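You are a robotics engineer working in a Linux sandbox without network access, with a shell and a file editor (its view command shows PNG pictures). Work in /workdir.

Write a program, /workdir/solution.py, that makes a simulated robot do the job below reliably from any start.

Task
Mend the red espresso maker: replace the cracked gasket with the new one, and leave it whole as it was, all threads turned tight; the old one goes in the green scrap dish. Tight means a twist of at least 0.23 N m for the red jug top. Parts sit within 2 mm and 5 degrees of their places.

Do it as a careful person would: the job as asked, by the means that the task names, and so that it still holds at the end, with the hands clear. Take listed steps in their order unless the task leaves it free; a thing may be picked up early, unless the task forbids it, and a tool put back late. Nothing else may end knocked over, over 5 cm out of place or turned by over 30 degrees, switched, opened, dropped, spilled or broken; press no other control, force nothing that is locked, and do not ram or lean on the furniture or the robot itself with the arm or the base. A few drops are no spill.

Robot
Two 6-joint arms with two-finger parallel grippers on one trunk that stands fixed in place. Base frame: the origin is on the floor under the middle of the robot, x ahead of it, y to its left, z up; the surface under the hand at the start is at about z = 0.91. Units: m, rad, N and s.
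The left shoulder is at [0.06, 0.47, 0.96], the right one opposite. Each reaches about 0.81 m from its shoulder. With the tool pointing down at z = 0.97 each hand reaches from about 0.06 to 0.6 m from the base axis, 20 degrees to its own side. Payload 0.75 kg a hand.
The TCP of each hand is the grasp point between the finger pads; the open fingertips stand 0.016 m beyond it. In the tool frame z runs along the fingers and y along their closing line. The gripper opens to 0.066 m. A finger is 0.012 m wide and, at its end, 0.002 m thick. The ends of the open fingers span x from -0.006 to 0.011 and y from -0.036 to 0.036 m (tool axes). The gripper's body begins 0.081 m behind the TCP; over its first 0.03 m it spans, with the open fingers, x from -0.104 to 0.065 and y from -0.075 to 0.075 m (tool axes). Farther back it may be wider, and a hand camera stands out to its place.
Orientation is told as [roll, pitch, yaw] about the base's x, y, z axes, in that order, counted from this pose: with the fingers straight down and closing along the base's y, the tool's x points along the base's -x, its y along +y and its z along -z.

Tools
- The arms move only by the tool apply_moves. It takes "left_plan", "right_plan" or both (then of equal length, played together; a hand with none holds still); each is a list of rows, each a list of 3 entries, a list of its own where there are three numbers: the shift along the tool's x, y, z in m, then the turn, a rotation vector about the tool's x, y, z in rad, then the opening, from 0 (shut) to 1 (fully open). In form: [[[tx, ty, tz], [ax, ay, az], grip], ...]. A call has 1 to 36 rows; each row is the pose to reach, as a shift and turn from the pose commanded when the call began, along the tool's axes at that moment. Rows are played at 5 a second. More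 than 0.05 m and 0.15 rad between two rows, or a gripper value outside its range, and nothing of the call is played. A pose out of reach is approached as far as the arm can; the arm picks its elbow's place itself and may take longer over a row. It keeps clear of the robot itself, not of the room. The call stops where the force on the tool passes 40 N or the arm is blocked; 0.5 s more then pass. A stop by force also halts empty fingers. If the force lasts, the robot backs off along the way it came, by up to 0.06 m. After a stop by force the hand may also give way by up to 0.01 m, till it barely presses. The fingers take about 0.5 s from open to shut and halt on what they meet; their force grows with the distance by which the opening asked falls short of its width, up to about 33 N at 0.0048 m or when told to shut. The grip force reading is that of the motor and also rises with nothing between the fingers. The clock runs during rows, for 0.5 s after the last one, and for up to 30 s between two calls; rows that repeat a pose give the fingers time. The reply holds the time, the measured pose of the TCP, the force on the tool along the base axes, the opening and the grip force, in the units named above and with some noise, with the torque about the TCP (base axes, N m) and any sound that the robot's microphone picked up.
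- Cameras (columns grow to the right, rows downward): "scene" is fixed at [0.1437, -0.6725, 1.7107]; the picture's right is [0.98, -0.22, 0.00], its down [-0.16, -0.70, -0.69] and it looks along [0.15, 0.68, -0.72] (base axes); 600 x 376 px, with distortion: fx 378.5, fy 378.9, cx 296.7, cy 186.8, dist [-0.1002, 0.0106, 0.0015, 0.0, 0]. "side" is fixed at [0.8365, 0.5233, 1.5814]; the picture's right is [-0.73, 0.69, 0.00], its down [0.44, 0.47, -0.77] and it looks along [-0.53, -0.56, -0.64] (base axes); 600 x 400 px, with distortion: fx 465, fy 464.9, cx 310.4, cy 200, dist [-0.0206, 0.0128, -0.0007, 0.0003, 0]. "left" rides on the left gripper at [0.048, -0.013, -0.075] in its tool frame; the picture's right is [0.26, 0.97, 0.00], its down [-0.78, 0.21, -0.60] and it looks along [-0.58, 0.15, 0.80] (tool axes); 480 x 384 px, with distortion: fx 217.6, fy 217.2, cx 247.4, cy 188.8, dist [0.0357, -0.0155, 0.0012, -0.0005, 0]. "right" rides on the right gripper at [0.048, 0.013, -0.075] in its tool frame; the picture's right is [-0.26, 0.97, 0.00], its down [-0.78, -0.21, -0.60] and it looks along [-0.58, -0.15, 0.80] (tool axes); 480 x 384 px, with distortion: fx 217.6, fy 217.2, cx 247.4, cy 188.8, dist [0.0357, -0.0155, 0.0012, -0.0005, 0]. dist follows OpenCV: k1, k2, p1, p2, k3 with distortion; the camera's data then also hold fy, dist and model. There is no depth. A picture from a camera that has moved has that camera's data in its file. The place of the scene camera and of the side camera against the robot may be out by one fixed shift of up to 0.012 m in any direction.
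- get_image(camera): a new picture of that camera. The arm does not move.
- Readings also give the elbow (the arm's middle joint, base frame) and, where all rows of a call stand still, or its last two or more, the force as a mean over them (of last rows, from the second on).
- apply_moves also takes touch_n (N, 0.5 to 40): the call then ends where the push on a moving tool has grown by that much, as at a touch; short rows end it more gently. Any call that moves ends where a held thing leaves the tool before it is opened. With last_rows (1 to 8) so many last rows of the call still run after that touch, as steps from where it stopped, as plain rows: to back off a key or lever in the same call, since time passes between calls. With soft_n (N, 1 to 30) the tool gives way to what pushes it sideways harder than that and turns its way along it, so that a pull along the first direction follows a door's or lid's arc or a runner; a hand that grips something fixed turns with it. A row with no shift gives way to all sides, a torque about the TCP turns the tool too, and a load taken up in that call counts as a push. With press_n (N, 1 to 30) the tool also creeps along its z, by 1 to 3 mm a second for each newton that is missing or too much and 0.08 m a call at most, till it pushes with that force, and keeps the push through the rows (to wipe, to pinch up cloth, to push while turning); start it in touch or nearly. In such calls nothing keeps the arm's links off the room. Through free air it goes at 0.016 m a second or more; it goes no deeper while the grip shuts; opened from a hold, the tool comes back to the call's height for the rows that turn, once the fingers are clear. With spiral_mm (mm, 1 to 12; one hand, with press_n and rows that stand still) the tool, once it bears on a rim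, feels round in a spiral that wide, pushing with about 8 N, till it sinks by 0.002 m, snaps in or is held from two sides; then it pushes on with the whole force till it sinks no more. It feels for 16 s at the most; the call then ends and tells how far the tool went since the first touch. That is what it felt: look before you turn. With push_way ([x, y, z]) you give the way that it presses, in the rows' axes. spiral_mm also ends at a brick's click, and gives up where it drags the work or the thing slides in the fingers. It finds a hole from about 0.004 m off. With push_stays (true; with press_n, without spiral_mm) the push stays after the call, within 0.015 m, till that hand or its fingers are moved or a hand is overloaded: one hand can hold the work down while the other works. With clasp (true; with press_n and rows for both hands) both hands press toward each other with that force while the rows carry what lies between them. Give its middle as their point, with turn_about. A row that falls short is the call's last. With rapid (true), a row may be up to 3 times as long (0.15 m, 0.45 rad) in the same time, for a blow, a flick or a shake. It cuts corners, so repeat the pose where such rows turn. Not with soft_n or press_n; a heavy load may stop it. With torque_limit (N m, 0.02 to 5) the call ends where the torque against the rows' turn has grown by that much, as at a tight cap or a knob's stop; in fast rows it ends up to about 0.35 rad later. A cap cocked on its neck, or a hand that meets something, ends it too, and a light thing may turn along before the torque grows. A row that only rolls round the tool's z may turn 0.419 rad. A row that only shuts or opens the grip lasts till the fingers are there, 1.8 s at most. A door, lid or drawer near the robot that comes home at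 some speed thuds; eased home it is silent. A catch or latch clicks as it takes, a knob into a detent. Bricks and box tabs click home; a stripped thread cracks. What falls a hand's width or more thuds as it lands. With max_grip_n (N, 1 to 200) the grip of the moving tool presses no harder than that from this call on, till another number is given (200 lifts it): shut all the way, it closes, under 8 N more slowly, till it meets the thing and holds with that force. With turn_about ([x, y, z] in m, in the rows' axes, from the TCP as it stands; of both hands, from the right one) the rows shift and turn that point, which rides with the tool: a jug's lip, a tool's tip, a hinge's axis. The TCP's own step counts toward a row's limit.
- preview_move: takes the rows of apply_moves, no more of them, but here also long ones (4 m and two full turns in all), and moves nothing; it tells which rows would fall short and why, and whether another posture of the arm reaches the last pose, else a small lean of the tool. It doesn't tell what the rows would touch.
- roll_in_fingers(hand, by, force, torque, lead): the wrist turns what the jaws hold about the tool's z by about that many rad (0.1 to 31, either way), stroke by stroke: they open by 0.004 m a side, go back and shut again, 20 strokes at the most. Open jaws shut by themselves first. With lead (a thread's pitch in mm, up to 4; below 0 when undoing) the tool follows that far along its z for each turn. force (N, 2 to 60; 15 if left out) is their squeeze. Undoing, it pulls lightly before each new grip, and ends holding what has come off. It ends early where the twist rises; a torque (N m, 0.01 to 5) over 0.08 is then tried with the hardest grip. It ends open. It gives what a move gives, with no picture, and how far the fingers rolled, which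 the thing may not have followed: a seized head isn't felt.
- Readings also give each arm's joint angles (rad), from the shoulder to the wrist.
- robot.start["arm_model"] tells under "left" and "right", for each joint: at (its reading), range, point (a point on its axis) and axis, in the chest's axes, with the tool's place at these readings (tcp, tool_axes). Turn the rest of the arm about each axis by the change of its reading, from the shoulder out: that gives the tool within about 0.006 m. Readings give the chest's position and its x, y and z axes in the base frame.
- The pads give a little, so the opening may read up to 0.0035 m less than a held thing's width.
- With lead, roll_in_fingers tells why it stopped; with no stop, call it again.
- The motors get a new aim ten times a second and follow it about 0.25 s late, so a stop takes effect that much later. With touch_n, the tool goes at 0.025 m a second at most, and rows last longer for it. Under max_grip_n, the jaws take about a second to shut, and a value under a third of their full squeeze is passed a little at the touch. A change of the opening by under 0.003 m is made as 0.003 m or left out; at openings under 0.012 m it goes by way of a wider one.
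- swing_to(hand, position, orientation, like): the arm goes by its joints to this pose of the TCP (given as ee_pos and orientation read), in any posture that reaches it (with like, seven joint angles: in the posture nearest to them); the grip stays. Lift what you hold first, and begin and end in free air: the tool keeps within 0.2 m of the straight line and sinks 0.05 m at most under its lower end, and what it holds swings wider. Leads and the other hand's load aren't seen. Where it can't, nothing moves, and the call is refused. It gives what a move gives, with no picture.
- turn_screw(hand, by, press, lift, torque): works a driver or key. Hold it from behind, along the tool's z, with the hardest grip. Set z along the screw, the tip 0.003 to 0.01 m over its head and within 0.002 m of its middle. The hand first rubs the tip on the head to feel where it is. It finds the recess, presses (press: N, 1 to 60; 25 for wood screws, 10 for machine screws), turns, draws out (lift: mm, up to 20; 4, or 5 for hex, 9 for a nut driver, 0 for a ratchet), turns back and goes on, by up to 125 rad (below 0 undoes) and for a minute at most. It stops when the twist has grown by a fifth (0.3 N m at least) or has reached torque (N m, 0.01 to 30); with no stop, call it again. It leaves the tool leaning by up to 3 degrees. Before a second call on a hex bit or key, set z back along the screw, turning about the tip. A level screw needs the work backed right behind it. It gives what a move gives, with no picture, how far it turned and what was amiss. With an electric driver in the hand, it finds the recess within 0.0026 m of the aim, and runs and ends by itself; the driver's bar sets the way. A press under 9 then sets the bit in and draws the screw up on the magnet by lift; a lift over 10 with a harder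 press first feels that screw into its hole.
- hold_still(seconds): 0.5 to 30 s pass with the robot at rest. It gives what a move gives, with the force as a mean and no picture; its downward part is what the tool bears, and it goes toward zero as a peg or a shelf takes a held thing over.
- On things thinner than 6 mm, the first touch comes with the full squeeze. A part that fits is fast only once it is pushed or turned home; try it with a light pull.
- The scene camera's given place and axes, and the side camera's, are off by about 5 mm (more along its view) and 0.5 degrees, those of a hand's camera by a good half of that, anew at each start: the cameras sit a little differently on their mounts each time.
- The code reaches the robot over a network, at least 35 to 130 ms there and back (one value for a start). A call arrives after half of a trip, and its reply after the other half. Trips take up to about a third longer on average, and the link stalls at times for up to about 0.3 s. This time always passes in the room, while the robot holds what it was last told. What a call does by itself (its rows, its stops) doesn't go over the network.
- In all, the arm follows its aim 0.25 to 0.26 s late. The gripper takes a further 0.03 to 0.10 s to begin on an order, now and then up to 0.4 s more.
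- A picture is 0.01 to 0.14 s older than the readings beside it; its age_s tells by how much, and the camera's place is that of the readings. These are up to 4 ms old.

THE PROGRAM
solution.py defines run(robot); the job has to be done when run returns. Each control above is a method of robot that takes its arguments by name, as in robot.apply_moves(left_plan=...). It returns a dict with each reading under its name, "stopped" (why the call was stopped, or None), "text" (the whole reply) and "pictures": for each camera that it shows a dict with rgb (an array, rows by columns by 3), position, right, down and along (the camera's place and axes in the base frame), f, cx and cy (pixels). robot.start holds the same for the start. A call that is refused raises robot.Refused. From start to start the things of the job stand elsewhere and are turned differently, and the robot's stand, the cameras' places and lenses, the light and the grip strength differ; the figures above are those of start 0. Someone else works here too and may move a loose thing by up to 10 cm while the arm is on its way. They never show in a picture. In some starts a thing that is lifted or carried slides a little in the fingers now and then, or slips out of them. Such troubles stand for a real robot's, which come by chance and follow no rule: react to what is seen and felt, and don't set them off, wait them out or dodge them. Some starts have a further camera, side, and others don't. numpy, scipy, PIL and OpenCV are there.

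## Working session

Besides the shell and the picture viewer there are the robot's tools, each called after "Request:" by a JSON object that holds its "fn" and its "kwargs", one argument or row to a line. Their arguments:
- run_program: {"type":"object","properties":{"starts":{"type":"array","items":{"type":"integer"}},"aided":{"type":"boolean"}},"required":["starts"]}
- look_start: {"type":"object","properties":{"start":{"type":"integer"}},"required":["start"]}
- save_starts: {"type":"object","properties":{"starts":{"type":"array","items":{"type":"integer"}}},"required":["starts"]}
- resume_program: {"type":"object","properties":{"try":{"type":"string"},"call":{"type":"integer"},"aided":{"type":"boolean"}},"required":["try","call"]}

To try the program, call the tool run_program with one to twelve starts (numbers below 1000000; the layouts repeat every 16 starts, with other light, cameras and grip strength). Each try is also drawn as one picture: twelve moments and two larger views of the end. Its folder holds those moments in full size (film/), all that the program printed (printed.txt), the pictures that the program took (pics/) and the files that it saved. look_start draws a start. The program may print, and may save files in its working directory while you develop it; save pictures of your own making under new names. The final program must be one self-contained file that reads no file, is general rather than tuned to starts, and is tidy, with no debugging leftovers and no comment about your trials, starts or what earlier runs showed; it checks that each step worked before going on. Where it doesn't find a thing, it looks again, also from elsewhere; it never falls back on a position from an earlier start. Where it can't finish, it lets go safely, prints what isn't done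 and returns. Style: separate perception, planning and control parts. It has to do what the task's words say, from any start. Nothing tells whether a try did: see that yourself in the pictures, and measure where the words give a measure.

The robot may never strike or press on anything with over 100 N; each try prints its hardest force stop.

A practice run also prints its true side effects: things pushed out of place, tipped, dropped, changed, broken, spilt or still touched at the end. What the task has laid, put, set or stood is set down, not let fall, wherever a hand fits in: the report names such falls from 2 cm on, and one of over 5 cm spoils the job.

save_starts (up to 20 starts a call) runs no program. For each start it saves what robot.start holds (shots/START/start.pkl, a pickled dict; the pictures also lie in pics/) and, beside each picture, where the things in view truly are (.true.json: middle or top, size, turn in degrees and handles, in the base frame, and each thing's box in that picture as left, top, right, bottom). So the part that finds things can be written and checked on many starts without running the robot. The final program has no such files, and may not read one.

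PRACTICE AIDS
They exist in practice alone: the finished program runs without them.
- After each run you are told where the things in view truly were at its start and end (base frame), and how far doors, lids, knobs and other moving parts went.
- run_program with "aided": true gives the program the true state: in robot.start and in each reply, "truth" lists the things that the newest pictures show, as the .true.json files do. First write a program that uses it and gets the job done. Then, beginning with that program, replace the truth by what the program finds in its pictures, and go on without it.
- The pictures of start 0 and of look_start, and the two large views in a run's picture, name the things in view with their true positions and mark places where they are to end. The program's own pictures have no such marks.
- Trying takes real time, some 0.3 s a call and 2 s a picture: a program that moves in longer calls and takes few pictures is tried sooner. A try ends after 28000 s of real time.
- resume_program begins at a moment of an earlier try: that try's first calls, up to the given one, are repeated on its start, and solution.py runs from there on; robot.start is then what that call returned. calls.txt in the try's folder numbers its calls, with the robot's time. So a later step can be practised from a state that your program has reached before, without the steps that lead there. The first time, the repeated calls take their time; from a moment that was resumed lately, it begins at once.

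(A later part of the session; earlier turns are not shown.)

```bash
cd /workdir; cat src/c_things.py src/d_chain.py
```

```text
# ----------------------------------------------------------------------------
# Perception: the things of the job
# ----------------------------------------------------------------------------

# The espresso maker's measures. The jug's frame lies where the boiler's foot is while the two are screwed together,
# with x toward the handle.
RED_PROFILE = [(0.0293 + 0.0077 * share, 0.0705 + 0.0605 * share) for share in np.linspace(0, 1, 13)] + [
    (0.0260, 0.1358), (0.0150, 0.1398)]
LID_HEIGHT, LID_RADIUS = 0.131, 0.037
KNOB_HEIGHT, KNOB_RADIUS = 0.1525, 0.008
HANDLE_LINE = np.array([[0.044, 0, 0.122], [0.050, 0, 0.122], [0.056, 0, 0.120], [0.061, 0, 0.115],
                        [0.063, 0, 0.108], [0.063, 0, 0.100], [0.063, 0, 0.092], [0.063, 0, 0.084]])
SPOUT_LINE = np.array([[-0.039, 0, 0.128], [-0.042, 0, 0.128], [-0.044, 0, 0.129], [-0.039, 0, 0.123]])


def redness(view):
    colour = view.colour
    return (colour[..., 0] - colour[..., 1:].max(2)) / (colour.sum(2) + 0.25)


def blobs(mask, least):
    """The connected parts of a mask with so many pixels or more, the largest first."""
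    count, labels, stats, _ = cv2.connectedComponentsWithStats(mask.astype(np.uint8))
    order = sorted(range(1, count), key=lambda k: -stats[k, cv2.CC_STAT_AREA])
    return [labels == k for k in order if stats[k, cv2.CC_STAT_AREA] >= least]


def pixels_of(mask):
    return np.argwhere(mask)[:, ::-1].astype(float)


def in_work_area(place):
    return 0.2 < place[0] < 0.72 and -0.5 < place[1] < 0.62


def silhouette(view, pose, profile):
    """Outline of a convex turned shape: its points in the shape's frame, their pixels and outward normals."""
    points = np.vstack([circle(radius, height, 96) for radius, height in profile])
    local = view.pose.inward(pose.outward(points))
    if local[:, 2].min() < 0.01:
        return points[:0], np.zeros((0, 2)), np.zeros((0, 2))
    flat = (local[:, :2] / local[:, 2:] * 200).astype(np.float32)
    corners = points[cv2.convexHull(flat, returnPoints=False).ravel()]
    corners = np.vstack([corners, corners[:1]])
    way = np.r_[0, np.cumsum(np.linalg.norm(np.diff(view.project(pose.outward(corners)), axis=0), axis=1))]
    marks = np.linspace(0, way[-1], 110, endpoint=False)
    points = np.stack([np.interp(marks, way, corners[:, k]) for k in range(3)], 1)
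    pixels = view.project(pose.outward(points))
    along = unit(np.roll(pixels, -1, 0) - np.roll(pixels, 1, 0))
    normals = np.c_[along[:, 1], -along[:, 0]]
    return points, pixels, normals * np.sign(((pixels - pixels.mean(0)) * normals).sum())


def fit_edges(views, guess, spread, find_edges, reaches, free_size=False):
    """Fits a thing's pose to edges. find_edges(view, pose, size, reach) gives model points, the pixels where their
    edges were found, the edges' normals and how many were sought. Gives pose, size and the share that fits."""
    spread = np.r_[np.maximum(spread, 1e-6), 0.03 if free_size else 1e-6]
    step, share = np.zeros(7), 0.0
    for reach in reaches:
        pose = guess.nudged(step[:6])
        marks = [(view,) + find_edges(view, pose, 1 + step[6], reach) for view in views]

        def misfit(scaled):
            step = scaled * spread
            pose = guess.nudged(step[:6])
            parts = [((view.project(pose.outward(points * (1 + step[6]))) - pixels) * normals).sum(1) / 0.6
                     for view, points, pixels, normals, _ in marks]
            return np.concatenate(parts + [scaled])

        if sum(len(mark[1]) for mark in marks) < 12:
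            return guess, 1.0, 0.0
        fit = least_squares(misfit, step / spread, loss="cauchy", f_scale=max(1.0, reach / 3), max_nfev=20)
        step = fit.x * spread
        share = (np.abs(fit.fun[:-7]) < 2.0).sum() / max(1, sum(mark[4] for mark in marks))
    return guess.nudged(step[:6]), 1 + step[6], float(share)


def jug_edges(view, pose, size, reach):
    points, pixels, normals = silhouette(view, pose, np.array(RED_PROFILE) * size)
    if not len(points):
        return points, pixels, normals, 0
    offset, fall, inner, outer = strongest_fall(redness(view), pixels, normals, reach, 1.5)
    pixels = pixels + offset[:, None] * normals
    beyond = pixels + 2.5 * normals
    hidden = map_coordinates(view.colour.max(2), beyond.T[::-1], order=1, mode="nearest") < 0.4
    hidden |= (points[:, 2] < 0.076) & (pose.inward(view.pose.p)[2] < 0.1)
    sought = view.inside(pixels, 3) & ~hidden
    good = sought & (fall > 0.06) & (outer < 0.6 * inner)
    return points[good] / size, pixels[good], normals[good], max(int(sought.sum()), 40)


def spot_jug(view, lift=0.0):
    """Rough place of the upright jug from the red patch in one picture, or None."""
    mask = cv2.morphologyEx((redness(view) > 0.17).astype(np.uint8), cv2.MORPH_CLOSE, disc(2))
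    for blob in blobs(mask, 40)[:3]:
        middle = pixels_of(blob).mean(0)
        if view.rays(middle)[2] * (COUNTER + 0.108 + lift - view.pose.p[2]) <= 0:
            continue
        place = view.at_height(middle, 0.108 + lift)
        if in_work_area(place):
            pose = upright(place[0], place[1], lift)
            outline = silhouette(view, pose, RED_PROFILE)[1]
            if len(outline) and 0.25 < blob.sum() / cv2.contourArea(outline.astype(np.float32)) < 1.8:
                return pose
    return None


def handle_yaw(views, pose):
    """The turn of the jug about its own axis that best puts its handle on dark and its spout on red."""
    angles = np.radians(np.arange(0, 360, 2.0))
    score = np.zeros(len(angles))
    across = np.array([[0, -0.003, 0], [0, 0, 0], [0, 0.003, 0]])
    handle = (HANDLE_LINE[:, None] + across).reshape(-1, 3)
    for view in views:
        body = np.zeros(view.light.shape, np.uint8)
        outline = silhouette(view, pose, RED_PROFILE)[1]
        if not len(outline):
            continue
        cv2.fillConvexPoly(body, outline.round().astype(np.int32), 1)
        red = np.clip(redness(view) / 0.2, 0, 1)
        dark = np.clip((0.65 - view.colour.max(2)) / 0.3, 0, 1) * (1 - red)
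        fingers = finger_mask(view)
        for k, angle in enumerate(angles):
            turned = pose @ Pose([0, 0, 0], turn(UP * angle))
            for line, image, weight in ((handle, dark, 1.0), (SPOUT_LINE, red, 0.6)):
                points = turned.outward(line)
                over = view.sample(body, points) > 0
                behind = np.linalg.norm(points - view.pose.p, axis=1) > norm(pose.outward([0, 0, 0.11]) - view.pose.p)
                told = view.shows(points) & ~(view.sample(fingers, points) > 0) & ~(over & (behind | (image is red)))
                score[k] += weight * ((view.sample(image, points) - 0.5) * told).mean()
    score = np.convolve(np.r_[score[-2:], score, score[:2]], np.ones(5) / 5, "valid")
    return pose @ Pose([0, 0, 0], turn(UP * angles[score.argmax()]))


def finger_mask(view):
    """Where a hand's own fingers may stand in its picture."""
    mask = np.zeros(view.light.shape, np.uint8)
    if view.camera in HANDS:
        corners = np.array([[0.0105, 0.0, 0.018], [-0.0015, -0.0005, 0.017], [-0.0285, 0.007, -0.060],
                            [0.0175, 0.0165, -0.018], [0.0245, 0.001, -0.035], [0.0245, 0.030, -0.035],
                            [0.0245, 0.003, -0.060], [0.0245, 0.030, -0.060]])
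        for side in (-1, 1):
            local = view.mount.inward((corners + [0, view.opening / 2, 0]) * [1, side, 1])
            flat = local[:, :2] / np.maximum(local[:, 2:], 0.005) * view.focal + view.centre
            cv2.fillConvexPoly(mask, cv2.convexHull(flat.round().astype(np.int32)), 1)
        mask = cv2.dilate(mask, disc(2))
    return mask


# The filter plate's frame lies in its perforated floor.
PLATE_HOLES = np.vstack([circle(0.00383 * ring, 0.0, 6 * ring) for ring in range(1, 6)])


def plane_view(view, image, pose, half, step):
    """The image as it would look on the xy plane of a pose; rows run along its y."""
    x, y = np.meshgrid(*[np.arange(-round(half / step), round(half / step) + 1) * step] * 2)
    points = pose.outward(np.stack([x, y, np.zeros_like(x)], -1))
    pixels = view.project(points).astype(np.float32)
    flat = cv2.remap(image, pixels[..., 0], pixels[..., 1], cv2.INTER_CUBIC, borderMode=cv2.BORDER_REPLICATE)
    return flat, view.shows(points) & (cv2.remap(finger_mask(view), pixels[..., 0], pixels[..., 1], 0) == 0)


def hole_pattern(view, pose, half, step):
    grey, valid = plane_view(view, np.log(view.rgb.mean(2).astype(np.float32) + 0.1 * view.level), pose, half, step)
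    dark = cv2.GaussianBlur(grey, (0, 0), 0.0013 / step) - cv2.GaussianBlur(grey, (0, 0), 0.0004 / step)
    return np.clip(dark, -0.05, 0.12) * valid, valid


def spot_plate(view, guess, reach):
    """The filter plate's rough pose in the plane of the guess, by the pattern of its holes; None if it isn't there."""
    step = 0.0005
    pattern = hole_pattern(view, guess, reach + 0.022, step)[0]
    best = (0.0, None)
    for size in (0.96, 1.0, 1.04):
        for yaw in np.radians(np.arange(0, 60, 4.0)):
            stencil = np.zeros((89, 89), np.float32)
            for hole in PLATE_HOLES @ turn(UP * yaw).T * size / step + 44:
                cv2.circle(stencil, (int(hole[0] * 16), int(hole[1] * 16)), 14, 1.0, -1, cv2.LINE_8, 4)
            stencil = cv2.GaussianBlur(stencil, (0, 0), 1.0) - cv2.GaussianBlur(stencil, (0, 0), 2.6)
            energy = np.sqrt(cv2.blur(pattern ** 2, (70, 70))[44:-44, 44:-44].clip(0) + 0.01 ** 2) * 70 * norm(stencil)
            _, score, _, corner = cv2.minMaxLoc(cv2.matchTemplate(pattern, stencil, cv2.TM_CCORR) / energy)
            if score > best[0]:
                place = guess.outward(np.r_[(np.array(corner) + 44 - len(pattern) // 2) * step, 0])
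                best = (score, Pose(view.pose.p + (place - view.pose.p) / size, guess.R @ turn(UP * yaw)))
    spot_plate.score = best[0]
    return best[1] if best[0] > 0.35 else None


def hole_edges(view, pose, size, reach):
    """Where the holes are seen, each given twice: for its column and for its row."""
    step = 0.00025
    pattern, valid = hole_pattern(view, pose, 0.024, step)
    places = PLATE_HOLES[:, :2] * size
    window = np.stack(np.mgrid[-6:7, -6:7], -1).reshape(-1, 2) * step
    window = window[np.linalg.norm(window, axis=1) < 0.0016]
    sought = map_coordinates(valid.astype(np.uint8), places.T[::-1] / step + len(pattern) // 2, order=0) > 0
    for _ in range(3):
        around = (places[:, None] + window) / step + len(pattern) // 2
        weight = np.maximum(map_coordinates(pattern, [around[..., 1], around[..., 0]], order=1), 0) ** 2
        places = places + weight @ window / (weight.sum(1, keepdims=True) + 1e-9)
    good = sought & (weight.max(1) > 0.015 ** 2)
    pixels = view.project(pose.outward(np.c_[places, np.zeros(len(places))][good]))
    return (np.repeat(PLATE_HOLES[good], 2, 0), np.repeat(pixels, 2, 0), np.tile(2 * np.eye(2), (good.sum(), 1)),
            2 * max(int(sought.sum()), 45))


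def find_plate(view, guess, reach):
    """The filter plate's full pose, or None."""
    pose = spot_plate(view, guess, reach)
    if pose is None:
        return None
    pose, _, share = fit_edges([view], pose, np.repeat([0.005, 0.15], 3), hole_edges, (3, 3, 3))
    return pose if share > 0.6 else None


# A gasket's frame lies in its upper face.
RING_OUTER, RING_INNER, RING_THICKNESS = 0.0285, 0.0230, 0.0035


def brownness(view):
    colour = view.colour
    return 3 * (colour[..., 0] - colour[..., 2]) / (colour.sum(2) + 0.25)


def whiteness(view):
    return np.log(view.colour.min(2) + 0.15)


def spot_ring(view, image, guess, reach):
    """A gasket's rough pose in the plane of the guess: a ring that stands out in the image nearly all round."""
    step, half, sectors = 0.001, 36, 12
    flat, valid = plane_view(view, image, guess, reach + half * step, step)
    flat, valid = cv2.GaussianBlur(flat, (0, 0), 0.8), valid.astype(np.float32)
    size = len(flat) - 2 * half

    def at(source, radius, angle):
        x, y = (half + round(radius / step * along) for along in heading(angle)[:2])
        return source[y:y + size, x:x + size]

    total, count = np.zeros((size, size), np.float32), np.zeros((size, size), np.float32)
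    for angle in np.linspace(0, 2 * math.pi, 48, endpoint=False):
        inner, middle, outer = (at(flat, radius, angle) for radius in (0.019, 0.0257, 0.0325))
        shown = at(valid, 0.019, angle) * at(valid, 0.0325, angle)
        total += shown * np.clip((middle - np.maximum(inner, outer)) / 0.15, -1, 1)
        count += shown
    _, score, _, corner = cv2.minMaxLoc(cv2.GaussianBlur(total / np.maximum(count, 30), (0, 0), 0.8))
    spot_ring.score = score
    place = guess.outward(np.r_[(np.array(corner) - size // 2) * step, 0])
    return Pose(place, guess.R) if score > 0.4 else None


def circle_edges(view, image, pose, radius, outward, reach, least):
    """Edges along a circle that bounds a face, where the face's wall is turned away from the camera."""
    points = circle(radius, 0.0, 90)
    walls = points / radius * outward
    points, walls = (part[(walls * unit(pose.inward(view.pose.p) - points)).sum(1) < 0.06] for part in (points, walls))
    pixels = view.project(pose.outward(points))
    along = unit(view.project(pose.outward(points + 1e-4 * np.cross(UP, walls))) - pixels)
    normals = np.c_[along[:, 1], -along[:, 0]]
    normals *= np.sign(((view.project(pose.outward(points + 1e-4 * walls)) - pixels) * normals).sum(1))[:, None]
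    offset, fall = strongest_fall(image, pixels, normals, reach, 1.25)[:2]
    pixels = pixels + offset[:, None] * normals
    sought = view.inside(pixels, 3) & (view.sample(finger_mask(view), pose.outward(points)) == 0)
    good = sought & (fall > least)
    return points[good], pixels[good], normals[good], int(sought.sum())


def find_ring(view, shade, guess, reach, spread=(0.005, 0.005, 0.004, 0.02, 0.02, 0)):
    """A gasket's pose, or None. shade gives the image in which it stands out."""
    image = shade(view)

    def edges(view, pose, size, reach):
        both = [circle_edges(view, image, pose, radius, outward, reach, 0.06)
                for radius, outward in ((RING_OUTER, 1), (RING_INNER, -1))]
        return tuple(np.vstack(parts) for parts in list(zip(*both))[:3]) + (max(both[0][3] + both[1][3], 50),)

    pose = spot_ring(view, image, guess, reach)
    if pose is None:
        return None
    scale = view.focal[0] / norm(pose.p - view.pose.p)
    pose, _, share = fit_edges([view], pose, spread, edges, (max(2.5, 0.0025 * scale), 2.5, 2, 2))
    find_ring.share = share
    return pose if share > 0.55 else None


# ----------------------------------------------------------------------------
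# Planning: the arms' kinematics
# ----------------------------------------------------------------------------

JOINTS = [0, 1, 3, 4, 5, 6]
STIFFNESS = np.array([125.0, 280.0, 250.0, 95.0, 90.0, 11.0])
FAR_REACH = 0.592


class Chain:
    """An arm's kinematics, from the model that the robot gives."""

    def __init__(self, start, hand):
        model = start["arm_model"][hand]
        chest = Pose(start["chest position"], squared_up(np.array(start["chest axes"]).T))
        self.zero = np.array(model["at"])[JOINTS]
        self.axes = unit(np.array(model["axis"])[JOINTS]) @ chest.R.T
        self.points = chest.outward(np.array(model["point"])[JOINTS])
        self.tool = chest @ Pose(model["tcp"], squared_up(np.array(model["tool_axes"]).T))
        self.limits = np.array(model["range"])[JOINTS]
        self.shoulder = self.points[1]
        tool, axes, points = self.links(np.zeros(6))
        self.sense = math.copysign(1, axes[0, 2])
        self.upper_arm, self.forearm = norm(points[2] - points[1]), norm(points[4] - points[2])
        self.elbow_set = math.atan2(points[2, 0] - points[1, 0], points[2, 2] - points[1, 2])
        self.wrist = tool.inward(points[4])

    def links(self, q):
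        """The tool's pose, and each joint's axis and a point on it."""
        R, shift, axes, points = np.eye(3), np.zeros(3), [], []
        for axis, point, angle in zip(self.axes, self.points, q - self.zero):
            axes.append(R @ axis)
            points.append(R @ point + shift)
            r = turn(axis * angle)
            shift = shift + R @ (point - r @ point)
            R = R @ r
        return Pose(shift, R) @ self.tool, np.array(axes), np.array(points)

    def pose(self, q):
        return self.links(q)[0]

    def jacobian(self, q):
        pose, axes, points = self.links(q)
        return pose, np.vstack([np.cross(axes, pose.p - points).T, axes.T])

    def solve(self, goal, q):
        """Joint angles near q for a pose, and by how much they miss it."""
        q, weight = np.array(q, float), np.repeat([1.0, 0.2], 3)
        for _ in range(60):
            pose, jacobian = self.jacobian(q)
            miss, jacobian = pose.step_to(goal) * weight, jacobian * weight[:, None]
            if norm(miss) < 2e-6:
                break
            step = np.linalg.solve(jacobian.T @ jacobian + 2e-5 * np.eye(6), jacobian.T @ miss)
            q = np.clip(q + step * min(1, 0.3 / (np.abs(step).max() + 1e-12)), self.limits[:, 0], self.limits[:, 1])
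        return q, norm(miss)

    def stretch(self, goal):
        """How far the wrist is from the shoulder at a pose."""
        return norm(goal.outward(self.wrist) - self.shoulder)

    def posture(self, goal, reach=FAR_REACH):
        """Joint angles for a pose, with the elbow up and well within the joints' ranges; None if there are none."""
        offset = goal.outward(self.wrist) - self.shoulder
        a, b, c = self.upper_arm, self.forearm, norm(offset)
        if not 0.22 < c < reach:
            return None
        swivel, lean = bearing(offset), math.acos(offset[2] / c)
        upper = lean - math.acos((a * a + c * c - b * b) / (2 * a * c)) - self.elbow_set
        fore = lean + math.acos((b * b + c * c - a * a) / (2 * b * c))
        hand = (turn(UP * swivel) @ turn([0, fore, 0])).T @ goal.R
        flip = math.copysign(1, hand[0, 2])
        q = np.array([swivel, upper, fore - upper, math.atan2(flip * hand[1, 2], flip * hand[0, 2]),
                      flip * math.acos(np.clip(hand[2, 2], -1, 1)), math.atan2(flip * hand[2, 1], -flip * hand[2, 0])])
        q[[0, 3, 5]] *= self.sense
        return q if (q > self.limits[:, 0] + 0.15).all() and (q < self.limits[:, 1] - 0.15).all() else None

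    def leaned(self, goal, reach=FAR_REACH):
        """The pose, with the tool leaning outward as far as it must to be reached."""
        axis = np.cross(heading(bearing(goal.p - self.shoulder)), UP)
        for angle in np.arange(0, 1.1, 0.04):
            pose = goal.swung(goal.p, axis * angle)
            if self.stretch(pose) < reach:
                break
        return pose

    def tucked(self, q, share):
        """The arm drawn up and back by a share of the way to its rest."""
        shoulder, elbow = share * (np.array([-0.35, 1.55]) - q[1:3])
        wrist = np.clip(q[4] - (shoulder + elbow) * math.cos(q[3]), -1.7, 2.05)
        return np.array([q[0], q[1] + shoulder, q[2] + elbow, q[3], wrist, q[5]])

    def give(self, q, force):
        """How far the commands must lie beyond the joints for the tool to press down with a force."""
        return -force * self.jacobian(q)[1][2] / STIFFNESS

    def load(self, q):
        """The lever of the arm's own weight at each joint, roughly, in m."""
        pose, axes, points = self.links(q)
        masses = ((1, (points[1] + points[2]) / 2, 0.25), (2, points[3], 0.3), (4, pose.outward([0, 0, -0.11]), 0.45))
        lever = np.zeros(6)
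        for last, centre, share in masses:
            lever[:last + 1] -= share * np.cross(axes[:last + 1], centre - points[:last + 1])[:, 2]
        return lever


JOINT_SCATTER = np.array([0.0010, 0.0013, 0.0022, 0.0016, 0.0022, 0.0014])


def best_joint_step(effect, miss):
    """A joint that is moved at all lands with some scatter, so only those move that are worth it."""
    options = []
    for code in range(1, 64):
        used = np.array([bool(code >> k & 1) for k in range(6)])
        step = np.zeros(6)
        step[used] = np.linalg.solve(effect[:, used].T @ effect[:, used] + np.eye(used.sum()) / 0.05 ** 2,
                                     effect[:, used].T @ miss)
        left = miss - effect @ step
        cost = (left ** 2).sum() + ((effect * JOINT_SCATTER * used) ** 2).sum() + norm(step / 0.05) ** 2
        options.append((max(np.abs(left).max(), 0.7), float(cost), code, step))
    return min(options)[3]
```

```bash
cd /workdir; cat src/e_plans.py src/f_arm.py
```

```text
# ----------------------------------------------------------------------------
# Planning: room for the hands
# ----------------------------------------------------------------------------

# Balls that cover a hand, in tool axes: x, y, z, radius. A finger's y counts from its inner face.
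FINGER_BALLS = np.array([[0.0045, 0.002, 0.011, 0.006], [0.003, 0.005, -0.003, 0.011], [0.001, 0.009, -0.024, 0.017],
                         [0.0, 0.013, -0.052, 0.026]])
BODY_BALLS = np.array([[0.0, y, -0.108, 0.031] for y in (-0.05, -0.025, 0.0, 0.025, 0.05)] + [
    [0.053, -0.013, -0.082, 0.013], [0.053, 0.013, -0.082, 0.013], [-0.080, 0.0, -0.128, 0.031],
    [-0.045, 0.0, -0.135, 0.020], [0.0, 0.0, -0.150, 0.042], [0.0, 0.0, -0.200, 0.045]])

# Upright cylinders that cover each thing, in its own frame: x, bottom, top, radius.
HANDLE_SOLIDS = [[0.049, 0.114, 0.128, 0.008], [0.063, 0.077, 0.125, 0.007]]
SOLIDS = {"boiler": [[0.0, 0.0, 0.067, 0.039]],
          "jug": [[0.0, 0.049, 0.140, 0.038], [0.0, 0.140, 0.157, 0.009], [-0.040, 0.120, 0.131, 0.006]] + HANDLE_SOLIDS,
          "plate": [[0.0, -0.003, 0.003, 0.028]],
          "old gasket": [[0.0, -RING_THICKNESS, 0.0, RING_OUTER]],
          "new gasket": [[0.0, -RING_THICKNESS, 0.0, RING_OUTER]],
          "dish": [[0.0, 0.0, 0.018, 0.070]],
          "box": [[0.0, 0.0, 0.024, 0.047]]}
WORKTOP = np.array([[0.0, 0.0, 0.0, COUNTER, 10.0]])


def hand_balls(tool, opening=FULL_OPENING):
    fingers = FINGER_BALLS + [0, opening / 2, 0, 0]
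    balls = np.vstack([fingers, fingers * [1, -1, 1, 1], BODY_BALLS])
    return np.c_[tool.outward(balls[:, :3]), balls[:, 3]]


def placed(shape, pose):
    """A thing's cylinders in the base frame: x, y, bottom, top, radius."""
    shape = np.array(shape)
    feet = pose.outward(np.c_[shape[:, 0], np.zeros(len(shape)), shape[:, 1]])
    return np.c_[feet, feet[:, 2] + shape[:, 2] - shape[:, 1], shape[:, 3]]


def solids_of(places, *without):
    return np.vstack([np.zeros((0, 5))] + [placed(SOLIDS[name], pose) for name, pose in places.items()
                                            if name not in without])


def clearance(balls, solids):
    aside = np.linalg.norm(balls[:, None, :2] - solids[:, :2], axis=2) - solids[:, 4]
    beyond = np.maximum(solids[:, 2] - balls[:, 2:3], balls[:, 2:3] - solids[:, 3])
    return float((np.hypot(aside.clip(0), beyond.clip(0)) - balls[:, 3:]).min(initial=1.0))


def ball_gap(first, second):
    return float((np.linalg.norm(first[:, None, :3] - second[:, :3], axis=2) - first[:, 3:] - second[:, 3]).min())


def solid_gap(first, second):
    aside = np.linalg.norm(first[:, None, :2] - second[:, :2], axis=2) - first[:, 4:] - second[:, 4]
    beyond = np.maximum(second[:, 2] - first[:, 3:4], first[:, 2:3] - second[:, 3])
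    return float(np.maximum(aside, beyond).min(initial=1.0))


def plan_route(chain, first, last, opening, solids, other_hand):
    """Joint angles to pass through, so that the hand keeps clear of the things and of the other hand."""
    def room(q):
        balls = hand_balls(chain.pose(q), opening)
        return min(clearance(balls, np.vstack([solids, WORKTOP])), ball_gap(balls, other_hand))

    def margin(route):
        ends, least = (room(first), room(last)), 1.0
        for a, b in zip([first] + route, route):
            for share in np.linspace(0, 1, 2 + int(np.abs(b - a).max() / 0.08)):
                q = a + share * (b - a)
                wanted = min([0.03] + [end + 0.05 * np.abs(q - at).max() - 0.004 for end, at in zip(ends, (first, last))])
                least = min(least, room(q) - wanted)
        return least

    best = (-1.0, None)
    for up, down in ((0, 0), (0.4, 0), (0, 0.4), (0.4, 0.4), (1, 0), (0, 1), (1, 1)):
        route = [chain.tucked(q, share) for q, share in ((first, up), (last, down)) if share] + [last]
        best = max(best, (margin(route), route), key=lambda option: option[0])
        if best[0] >= 0:
            break
    if best[0] < -0.015:
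        raise Trouble("there is no clear way for the hand")
    return best[1]


# ----------------------------------------------------------------------------
# Planning: the grips
# ----------------------------------------------------------------------------

FINGERTIP = np.array([0.0045, 0.0, 0.0166])
LEVEL_PITCH = 0.115
KNOB_IN_HAND = np.array([0.001, 0.0, 0.007])
HOLD_PITCH, HOLD_HEIGHT, HOLD_DEPTH = math.radians(22), 0.0345, 0.0025
SPANNER_SLACK = 0.15


def holder_pose(pot, way, back=0.0):
    """Nearly level fingers round the boiler's waist, pointing along a bearing; or drawn back from there."""
    axes = tool_axes(0, HOLD_PITCH - math.pi / 2, way)
    rise = 0.5 * max(0.0, back - 0.06)
    return Pose(pot.p + UP * (HOLD_HEIGHT + rise) + heading(way) * (HOLD_DEPTH - back) - axes @ FINGERTIP, axes)


def spanner_pose(jug, sense, angle=0.0, slack=0.0, up=0.0):
    """The open hand as a spanner: one finger behind the handle, one against the lid's rim. Sense 1 loosens."""
    grip = Pose([0.0265, sense * 0.0142, 0.1315 + up], tool_axes(0, 0, sense * (math.radians(219.2) - slack)))
    return jug.spun(sense * angle) @ grip


def knob_pose(jug, axes, up=0.0):
    return Pose(jug.p + UP * (KNOB_HEIGHT + up) - axes @ KNOB_IN_HAND, axes)


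def lookouts(hand):
    """Poses from which a hand surveys the counter; the first one is its rest."""
    side = 1 if hand == "left" else -1
    return [Pose([x, side * y, COUNTER + 0.225], tool_axes(0, 0, -side * yaw))
            for x, y, yaw in ((0.27, 0.42, 0.25), (0.25, 0.28, 0.1), (0.27, 0.14, 0.6))]


# ----------------------------------------------------------------------------
# Control: one arm
# ----------------------------------------------------------------------------

class Link:
    """The robot, with its latest readings."""

    def __init__(self, robot):
        self.robot = robot
        self.readings = robot.start

    def call(self, name, **arguments):
        try:
            reply = getattr(self.robot, name)(**arguments)
        except self.robot.Refused as refusal:
            raise Trouble(f"{name} was refused: {refusal}")
        if "left_ee_pos" in reply:
            self.readings = reply
        return reply

    def view(self, camera):
        return View(camera, self.call("get_image", camera=camera)["pictures"][camera])


class Arm:
    """Moves a hand to true poses. The joints' zero errors are learned from located pictures, and the friction's
    dead band is made up for in the commands."""

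    def __init__(self, link, hand, counter):
        self.link, self.hand, self.counter = link, hand, counter
        start = link.robot.start
        self.chain = Chain(start, hand)
        self.nominal_mount = self.chain.tool.inverse() @ View(hand, start["pictures"][hand]).told
        self.mount = self.nominal_mount
        self.forget()
        self.command = self.read_q()
        self.grip = min(1.0, self.opening / FULL_OPENING)
        self.stickiness = np.full((2, 6), 0.85)

    # What is known about the arm

    def reading(self, name):
        return self.link.readings[f"{self.hand}_{name}"]

    @property
    def opening(self):
        return float(self.reading("opening"))

    def read_q(self):
        """The joint angles, whose readings come in coarse steps, refined by the reading of the tool's pose."""
        q = np.array(self.reading("joint angles"))[JOINTS]
        pose, jacobian = self.chain.jacobian(q)
        miss = pose.step_to(Pose(self.reading("ee_pos"), tool_axes(*self.reading("orientation"))))
        noise = np.diag(np.repeat([0.2, 2.5], 3) ** 2)
        return q + jacobian.T @ np.linalg.solve(jacobian @ jacobian.T + noise, miss)

    @property
    def balls(self):
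        return hand_balls(self.pose, self.opening)

    def forget(self):
        self.errors = np.zeros(9)
        self.doubt = np.diag(np.r_[0.02, 0.02, 0.03, 0.06, 0.04, 0.04, 0.008, 0.008, 0.004] ** 2)
        self.learned_at = None

    def pose_at(self, q):
        return self.chain.pose(q + self.errors[:6]).shifted(self.errors[6:])

    @property
    def pose(self):
        return self.pose_at(self.read_q())

    def q_for(self, goal, near=None):
        near = self.read_q() if near is None else near
        q, miss = self.chain.solve(goal.shifted(-self.errors[6:]), near + self.errors[:6])
        return q - self.errors[:6], miss

    def learn(self, view):
        """Kalman step on the joints' zero errors and the arm's place in the map."""
        if self.learned_at is not None:
            moved = np.minimum(np.abs(view.q - self.learned_at), 0.3) + 0.01
            self.doubt = self.doubt + np.diag(np.r_[moved * 0.02 ** 2, [moved.max() * 0.001 ** 2] * 3])
        self.learned_at = view.q
        seen = view.pose @ self.mount.inverse()
        before = self.errors
        for _ in range(2):
            jacobian = np.c_[self.chain.jacobian(view.q + self.errors[:6])[1], np.eye(6)[:, :3]]
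            miss = self.pose_at(view.q).step_to(seen) + jacobian @ (self.errors - before)
            noise = np.diag(np.repeat([0.0002, 0.001], 3) ** 2)
            gain = self.doubt @ jacobian.T @ np.linalg.inv(jacobian @ self.doubt @ jacobian.T + noise)
            self.errors = before + gain @ miss
        self.doubt = (np.eye(9) - gain @ jacobian) @ self.doubt

    def look(self):
        """A picture from this hand, located on the counter if that can be done."""
        view = self.link.view(self.hand)
        view.q, view.opening, view.mount = self.read_q(), self.opening, self.mount
        view.pose = self.pose @ self.mount
        if self.counter.locate(view, wide=self.learned_at is None):
            self.learn(view)
        return view

    # Moves

    def sag_and_band(self, q):
        lever = self.chain.load(q)
        sag = lever * [0, 0.07, 0.027, 0, 0, 0]
        band = np.array([0.003, 0.004, 0.004, 0.004, 0.005, 0.005]) + np.abs(lever) * [0, 0.055, 0.025, 0, 0, 0]
        return sag, band

    def _rows(self, commands, grip):
        base = self.chain.pose(self.command).inverse()
        steps = [base @ self.chain.pose(q) for q in commands]
        return [[step.p.tolist(), turn_of(step.R).tolist(), float(grip)] for step in steps]

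    def play(self, commands, grip=None, **options):
        """Sends joint commands as rows; tells why the call was stopped, if it was."""
        self.grip = self.grip if grip is None else grip
        for first in range(0, len(commands), 36):
            part = commands[first:first + 36]
            reply = self.link.call("apply_moves", **{f"{self.hand}_plan": self._rows(part, self.grip)}, **options)
            self.command = part[-1]
            if reply["stopped"]:
                self.swing(self.read_q())
                return reply["stopped"]
        return None

    def _spaced(self, commands, stride=0.04, twist=0.12):
        """The commands with more put between them where a row would be too long."""
        spaced, last = [], self.command
        for q in commands:
            step = self.chain.pose(last).step_to(self.chain.pose(q))
            count = max(1, math.ceil(max(norm(step[:3]) / stride, norm(step[3:]) / twist, np.abs(q - last).max() / 0.3)))
            spaced += [last + (q - last) * k / count for k in range(1, count + 1)]
            last = q
        return spaced

    def _led(self, path):
        """Commands that bring the joints along a path in spite of sag and friction."""
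        commands, at = [], self.read_q()
        for q in path:
            sag, band = self.sag_and_band(q)
            commands.append(q - sag + band * np.clip((q - at) / 0.003, -1, 1))
            at = np.where(np.abs(q - at) > 0.003, q, at)
        return commands

    def line(self, goal, stride=0.025, twist=0.1):
        """Joint path along a straight line to a pose."""
        here, q, path = self.pose, self.read_q(), []
        step = here.step_to(goal)
        count = max(1, math.ceil(max(norm(step[:3]) / stride, norm(step[3:]) / twist)))
        for k in range(1, count + 1):
            q, miss = self.q_for(here.nudged(step * k / count), q)
            if miss > 0.002:
                raise Trouble(f"the {self.hand} arm does not reach")
            path.append(q)
        return path

    def move(self, goal, stride=0.025, twist=0.1, grip=None, **options):
        commands = self._spaced(self._led(self.line(goal, stride, twist)))
        return self.play(commands + commands[-1:], grip, **options)

    def swing(self, q):
        """Goes by the joints to these angles; this also fixes the commanded pose anew."""
        self._swing(self._led([q])[0])

    def _swing(self, command):
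        pose = self.chain.pose(command)
        orientation = Rotation.from_matrix(pose.R @ TOOL_DOWN).as_euler("xyz")
        self.link.call("swing_to", hand=self.hand, position=pose.p.tolist(), orientation=orientation.tolist(),
                       like=np.insert(command, 2, 0.0).tolist())
        self.command = command

    def relax(self, grip=None, rows=1, press=0.0, **options):
        """Commands the place where the arm is, so that it neither creeps nor pushes, or only presses down."""
        q = self.read_q()
        command = q - self.sag_and_band(q)[0] + self.chain.give(q, press)
        return self.play(self._spaced([command]) + [command] * (rows - 1), grip, **options)

    def shut(self, force=200):
        self.relax(0.0, 4 if force > 30 else 8, max_grip_n=force)
        return self.opening

    def open(self, width=FULL_OPENING):
        self.relax(width / FULL_OPENING, 4, max_grip_n=200)

    def miss(self, goal):
        """The step from the tool to a goal, along and about the goal's own axes."""
        return (self.pose.step_to(goal).reshape(2, 3) @ goal.R).ravel()

    def settle(self, goal, slack, tries=20):
        """Fine positioning in free air, till the miss is within the slack on each of the tool's axes."""
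        for attempt in range(tries):
            q, miss = self.read_q(), self.miss(goal) / slack
            if np.abs(miss).max() < 1:
                if attempt:
                    return True
                self.relax()
                continue
            effect = np.kron(np.eye(2), goal.R.T) @ self.chain.jacobian(q + self.errors[:6])[1] / slack[:, None]
            step = best_joint_step(effect, miss)
            way, driven = np.sign(step), np.flatnonzero(step)
            sag, band = self.sag_and_band(q)
            edges = (way > 0).astype(int), np.arange(6)
            rest = q + step - sag
            drive = self._spaced([rest + way * band * self.stickiness[edges]])
            if self.play(drive + drive[-1:] * 3 + [rest]):
                return False
            short = (q + step - self.read_q()) * way + 0.002 * (np.abs(self.read_q() - q) < 0.3 * np.abs(step))
            self.stickiness[edges] = np.clip(self.stickiness[edges] + 0.3 * np.isin(range(6), driven) * short / band, 0.4, 1.6)
        return False
```

```bash
cd /workdir; cat dev/hook.py dev/common.py dev/e23.py dev/views.py dev/r2.py dev/lib.py dev/show.sh
```

```text
import pickle, time, glob
np.set_printoptions(suppress=True, linewidth=200, precision=4)
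class Logged:
    def __init__(s, robot, resume=None):
        s.r = robot; s.start = robot.start; s.Refused = robot.Refused; s.log = []; s.old = []
        if resume:
            s.start, log = pickle.load(open(sorted(glob.glob('/workdir/runs/%s*' % resume[0]))[0] + '/log.pkl', 'rb'))
            s.old = log[:resume[1]]
        s.truth = s.start.get('truth')
    @property
    def replaying(s): return len(s.log) < len(s.old)
    def __getattr__(s, name):
        def f(**k):
            if s.replaying:
                n, k0, r = s.old[len(s.log)]
                assert n == name and k0.get('camera') == k.get('camera'), ('replay differs', len(s.log), n, name)
                if len(s.log) == len(s.old) - 1: print('=== RESUMED')
            else:
                r = getattr(s.r, name)(**k)
            s.log.append((name, k, r))
            if r.get('truth'): s.truth = r['truth']
            return r
        return f
    def dump(s, extra=None):
        pickle.dump((s.start, s.log), open('log.pkl', 'wb'))
        if extra is not None: pickle.dump(extra, open('extra.pkl', 'wb'))
    def tr(s, *names):
        for t in s.truth or []:
            if any(n in t['name'] for n in names or ('boiler', 'gasket', 'jug', 'funnel', 'basket', 'filter', 'plate')):
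                print('      truth', t['name'], t.get('centre'), t.get('yaw'), t.get('tilt'), t.get('foot_top_z'), t.get('size'))
def fmt(step): return '%s mm %s deg' % ((step[:3] * 1000).round(1), np.degrees(step[3:]).round(2))
def fpose(P): return '%s tilt %.1f yaw %.1f' % ((P.p * 1000).round(1), math.degrees(P.tilt), math.degrees(P.yaw))
def run(robot):
    robot = Logged(robot, globals().get("RESUME")); seen = []
    try: explore(robot, seen)
    finally: robot.dump([(v.camera, v.pose.p, v.pose.R, v.located) for v in seen])

def rep(arm, tag, goal=None):
    q = arm.read_q()
    print(tag, arm.hand, 'n', len(arm.link.robot.log), 't', arm.link.readings['clock'], 'q', q.round(2), 'dq', ((q - arm.command) * 1000).round(0), '' if goal is None else fmt(goal.step_to(arm.pose)), 'F', arm.reading('force'), 'T', arm.reading('torque'), 'o', arm.opening, arm.reading('grasp_force'), arm.link.readings['stopped'])

def survey(robot, seen):
    link = Link(robot); cm = CounterMap()
    arms = {h: Arm(link, h, cm) for h in HANDS}
    L, R = arms['left'], arms['right']
    scene = View('scene', robot.start['pictures']['scene']); cm.add(scene); seen.append(scene)
    jug = spot_jug(scene); print('jug', fpose(jug))
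    views = {h: [] for h in HANDS}
    for arm, places in ((L, [(0.33, 0.38, 1.15, -0.3), (0.34, 0.20, 1.15, -0.7)]), (R, [(0.32, -0.25, 1.15, 0.7), (0.30, -0.08, 1.15, 1.0)])):
        for x, y, z, yaw in places:
            goal = Pose([x, y, z], tool_axes(0, 0, yaw))
            arm.swing(arm.q_for(goal)[0]); rep(arm, 'swing', goal)
            v = arm.look(); seen.append(v); print('  located', v.located, v.matches, fmt(v.told.step_to(v.pose)))
            views[arm.hand].append(v)
            if v.located: cm.add(v)
        arm.mount = fit_mount(arm.nominal_mount, views[arm.hand]); print('mount', fmt(arm.nominal_mount.step_to(arm.mount)))
        for v in views[arm.hand]: v.mount = arm.mount
    cm.adjust()
    vs = [v for v in cm.views if v.camera in HANDS]
    jug, size, share = fit_edges(vs, jug, [.03, .03, 0, 0, 0, 0], jug_edges, (25, 15, 8, 4, 3), True); print('jug', fpose(jug), size, share)
    cm.rescale(jug.p, 1 / size)
    jug = handle_yaw(vs, jug); print('jug', fpose(jug))
    for arm in arms.values():
        arm.forget()
        for v in views[arm.hand]: arm.learn(v)
        print('errors', np.degrees(arm.errors[:6]).round(2), (arm.errors[6:] * 1000).round(1))
    return link, cm, L, R, jug


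STIFF = np.array([125, 280, 250, 95, 90, 11.0])
def rejoin(robot, seen):
    link, cm, L, R, jug = survey(robot, seen)
    assert not robot.replaying
    link.readings = robot.r.start
    for arm in (L, R):
        arm.grip = 0.0 if arm.reading('grasp_force') > 1.5 else min(1, arm.opening / FULL_OPENING)
        q = arm.read_q(); arm.swing(q)
    def look(arm, *names):
        before = arm.pose; v = arm.look(); seen.append(v); print('  located', v.located, v.matches, 'surprise', fmt(before.step_to(arm.pose)))
        if names: robot.tr(*names)
        return v
    return link, cm, L, R, look
def explore(robot, seen):
    link = Link(robot); cm = CounterMap()
    arms = {h: Arm(link, h, cm) for h in HANDS}
    scene = View('scene', robot.start['pictures']['scene']); cm.add(scene); seen.append(scene)
    for h, arm in arms.items(): arm.swing(arm.chain.posture(lookouts(h)[0]))
    for h, arm in arms.items():
        for goal in lookouts(h)[1:] + lookouts(h)[:1]:
            arm.swing(arm.chain.posture(goal))
            v = arm.look(); seen.append(v); print(h, 'located', v.located, v.matches, fmt(v.told.step_to(v.pose)))
            if v.located: cm.add(v)
exec(open('/workdir/dev/lib.py').read())
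def load(run):
    d = sorted(glob.glob('/workdir/runs/%s*' % run))[-1]
    start, log = pickle.load(open(d + '/log.pkl', 'rb'))
    extra = pickle.load(open(d + '/extra.pkl', 'rb'))
    pics = [('scene', start['pictures']['scene'], start, start.get('truth'))]
    last = start
    for n, k, r in log:
        if n == 'get_image': pics.append((k['camera'], r['pictures'][k['camera']], last, r.get('truth')))
        elif 'left_ee_pos' in r: last = r
    views = []
    for (cam, pic, rd, tr), e in zip(pics, extra):
        v = View(cam, pic); v.pose = Pose(e[1], e[2]); v.located = e[3]; v.truth = tr; v.readings = rd
        if cam in HANDS: v.opening = rd[cam + '_opening']
        views.append(v)
    return views
def draw(v, sets, scale=3, crop=None, gamma=0.7):
    im = (255 * (v.rgb / 255.) ** gamma).astype(np.uint8)
    im = cv2.resize(im, None, fx=scale, fy=scale, interpolation=cv2.INTER_CUBIC)
    for pts, col in sets:
        for u in v.project(np.asarray(pts).reshape(-1, 3)):
            if abs(u).max() < 5000: cv2.circle(im, tuple(((u + 0.5) * scale - 0.5).round().astype(int).tolist()), 1, col, -1)
    if crop is not None:
        c = ((v.project(crop[0]) + 0.5) * scale).astype(int); h = crop[1]
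        im = cv2.copyMakeBorder(im, 2 * h, 2 * h, 2 * h, 2 * h, cv2.BORDER_CONSTANT)[c[1] + h:c[1] + 3 * h, c[0] + h:c[0] + 3 * h]
    return im
def sheet(ims, cols, out='/workdir/pics/m.png'):
    h = max(i.shape[0] for i in ims); w = max(i.shape[1] for i in ims)
    M = np.zeros((h * ((len(ims) + cols - 1) // cols), w * cols, 3), np.uint8)
    for k, i in enumerate(ims): M[k // cols * h:k // cols * h + i.shape[0], k % cols * w:k % cols * w + i.shape[1]] = i
    cv2.imwrite(out, M[..., ::-1])
exec(open('/workdir/dev/views.py').read())
def load2(run):
    vs = load(run)
    d = sorted(glob.glob('/workdir/runs/%s*' % run))[-1]
    start, log = pickle.load(open(d + '/log.pkl', 'rb'))
    class Rb: pass
    Rb.start = start
    for h in HANDS:
        arm = Arm(Link(Rb), h, None); mine = [v for v in vs if v.camera == h]
        m = fit_mount(arm.nominal_mount, mine[:2])
        for v in mine: v.mount = m
    return vs
if __name__ == '__main__':
    vs = load2('018'); ims = []
    for i, v in enumerate(vs):
        for shade, g in ((brownness, upright(0.38, 0.127, 0.0625)), (whiteness, upright(0.44, -0.02, 0.0235))):
            t = time.time(); find_ring.share = 0; p = find_ring(v, shade, g, 0.04)
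            print(i, v.camera, shade.__name__, round(spot_ring.score, 2), round(find_ring.share, 2), p and fpose(p), round(time.time() - t, 2))
            if p is not None: ims.append(draw(v, [(p.outward(circle(r, 0)), (0, 255, 0)) for r in (RING_OUTER, RING_INNER)], 4 if shade is whiteness else 2, (p.p, 150)))
    sheet(ims, 6)
import glob
for f in sorted(glob.glob('/workdir/src/*.py')) + ['/workdir/dev/hook.py']:
    exec(compile(open(f).read(), f, 'exec'))
#!/bin/bash
# show.sh RUN [from-pattern]
d=$(ls -d /workdir/runs/$1* | tail -1)
sed -n "/${2:-.}/,\$p" $d/printed.txt | grep -v '^  located True' | cut -c1-${3:-230} | sed 's/ \[0.9[0-9]*, [0-9.]*\] \[0.*//'
```

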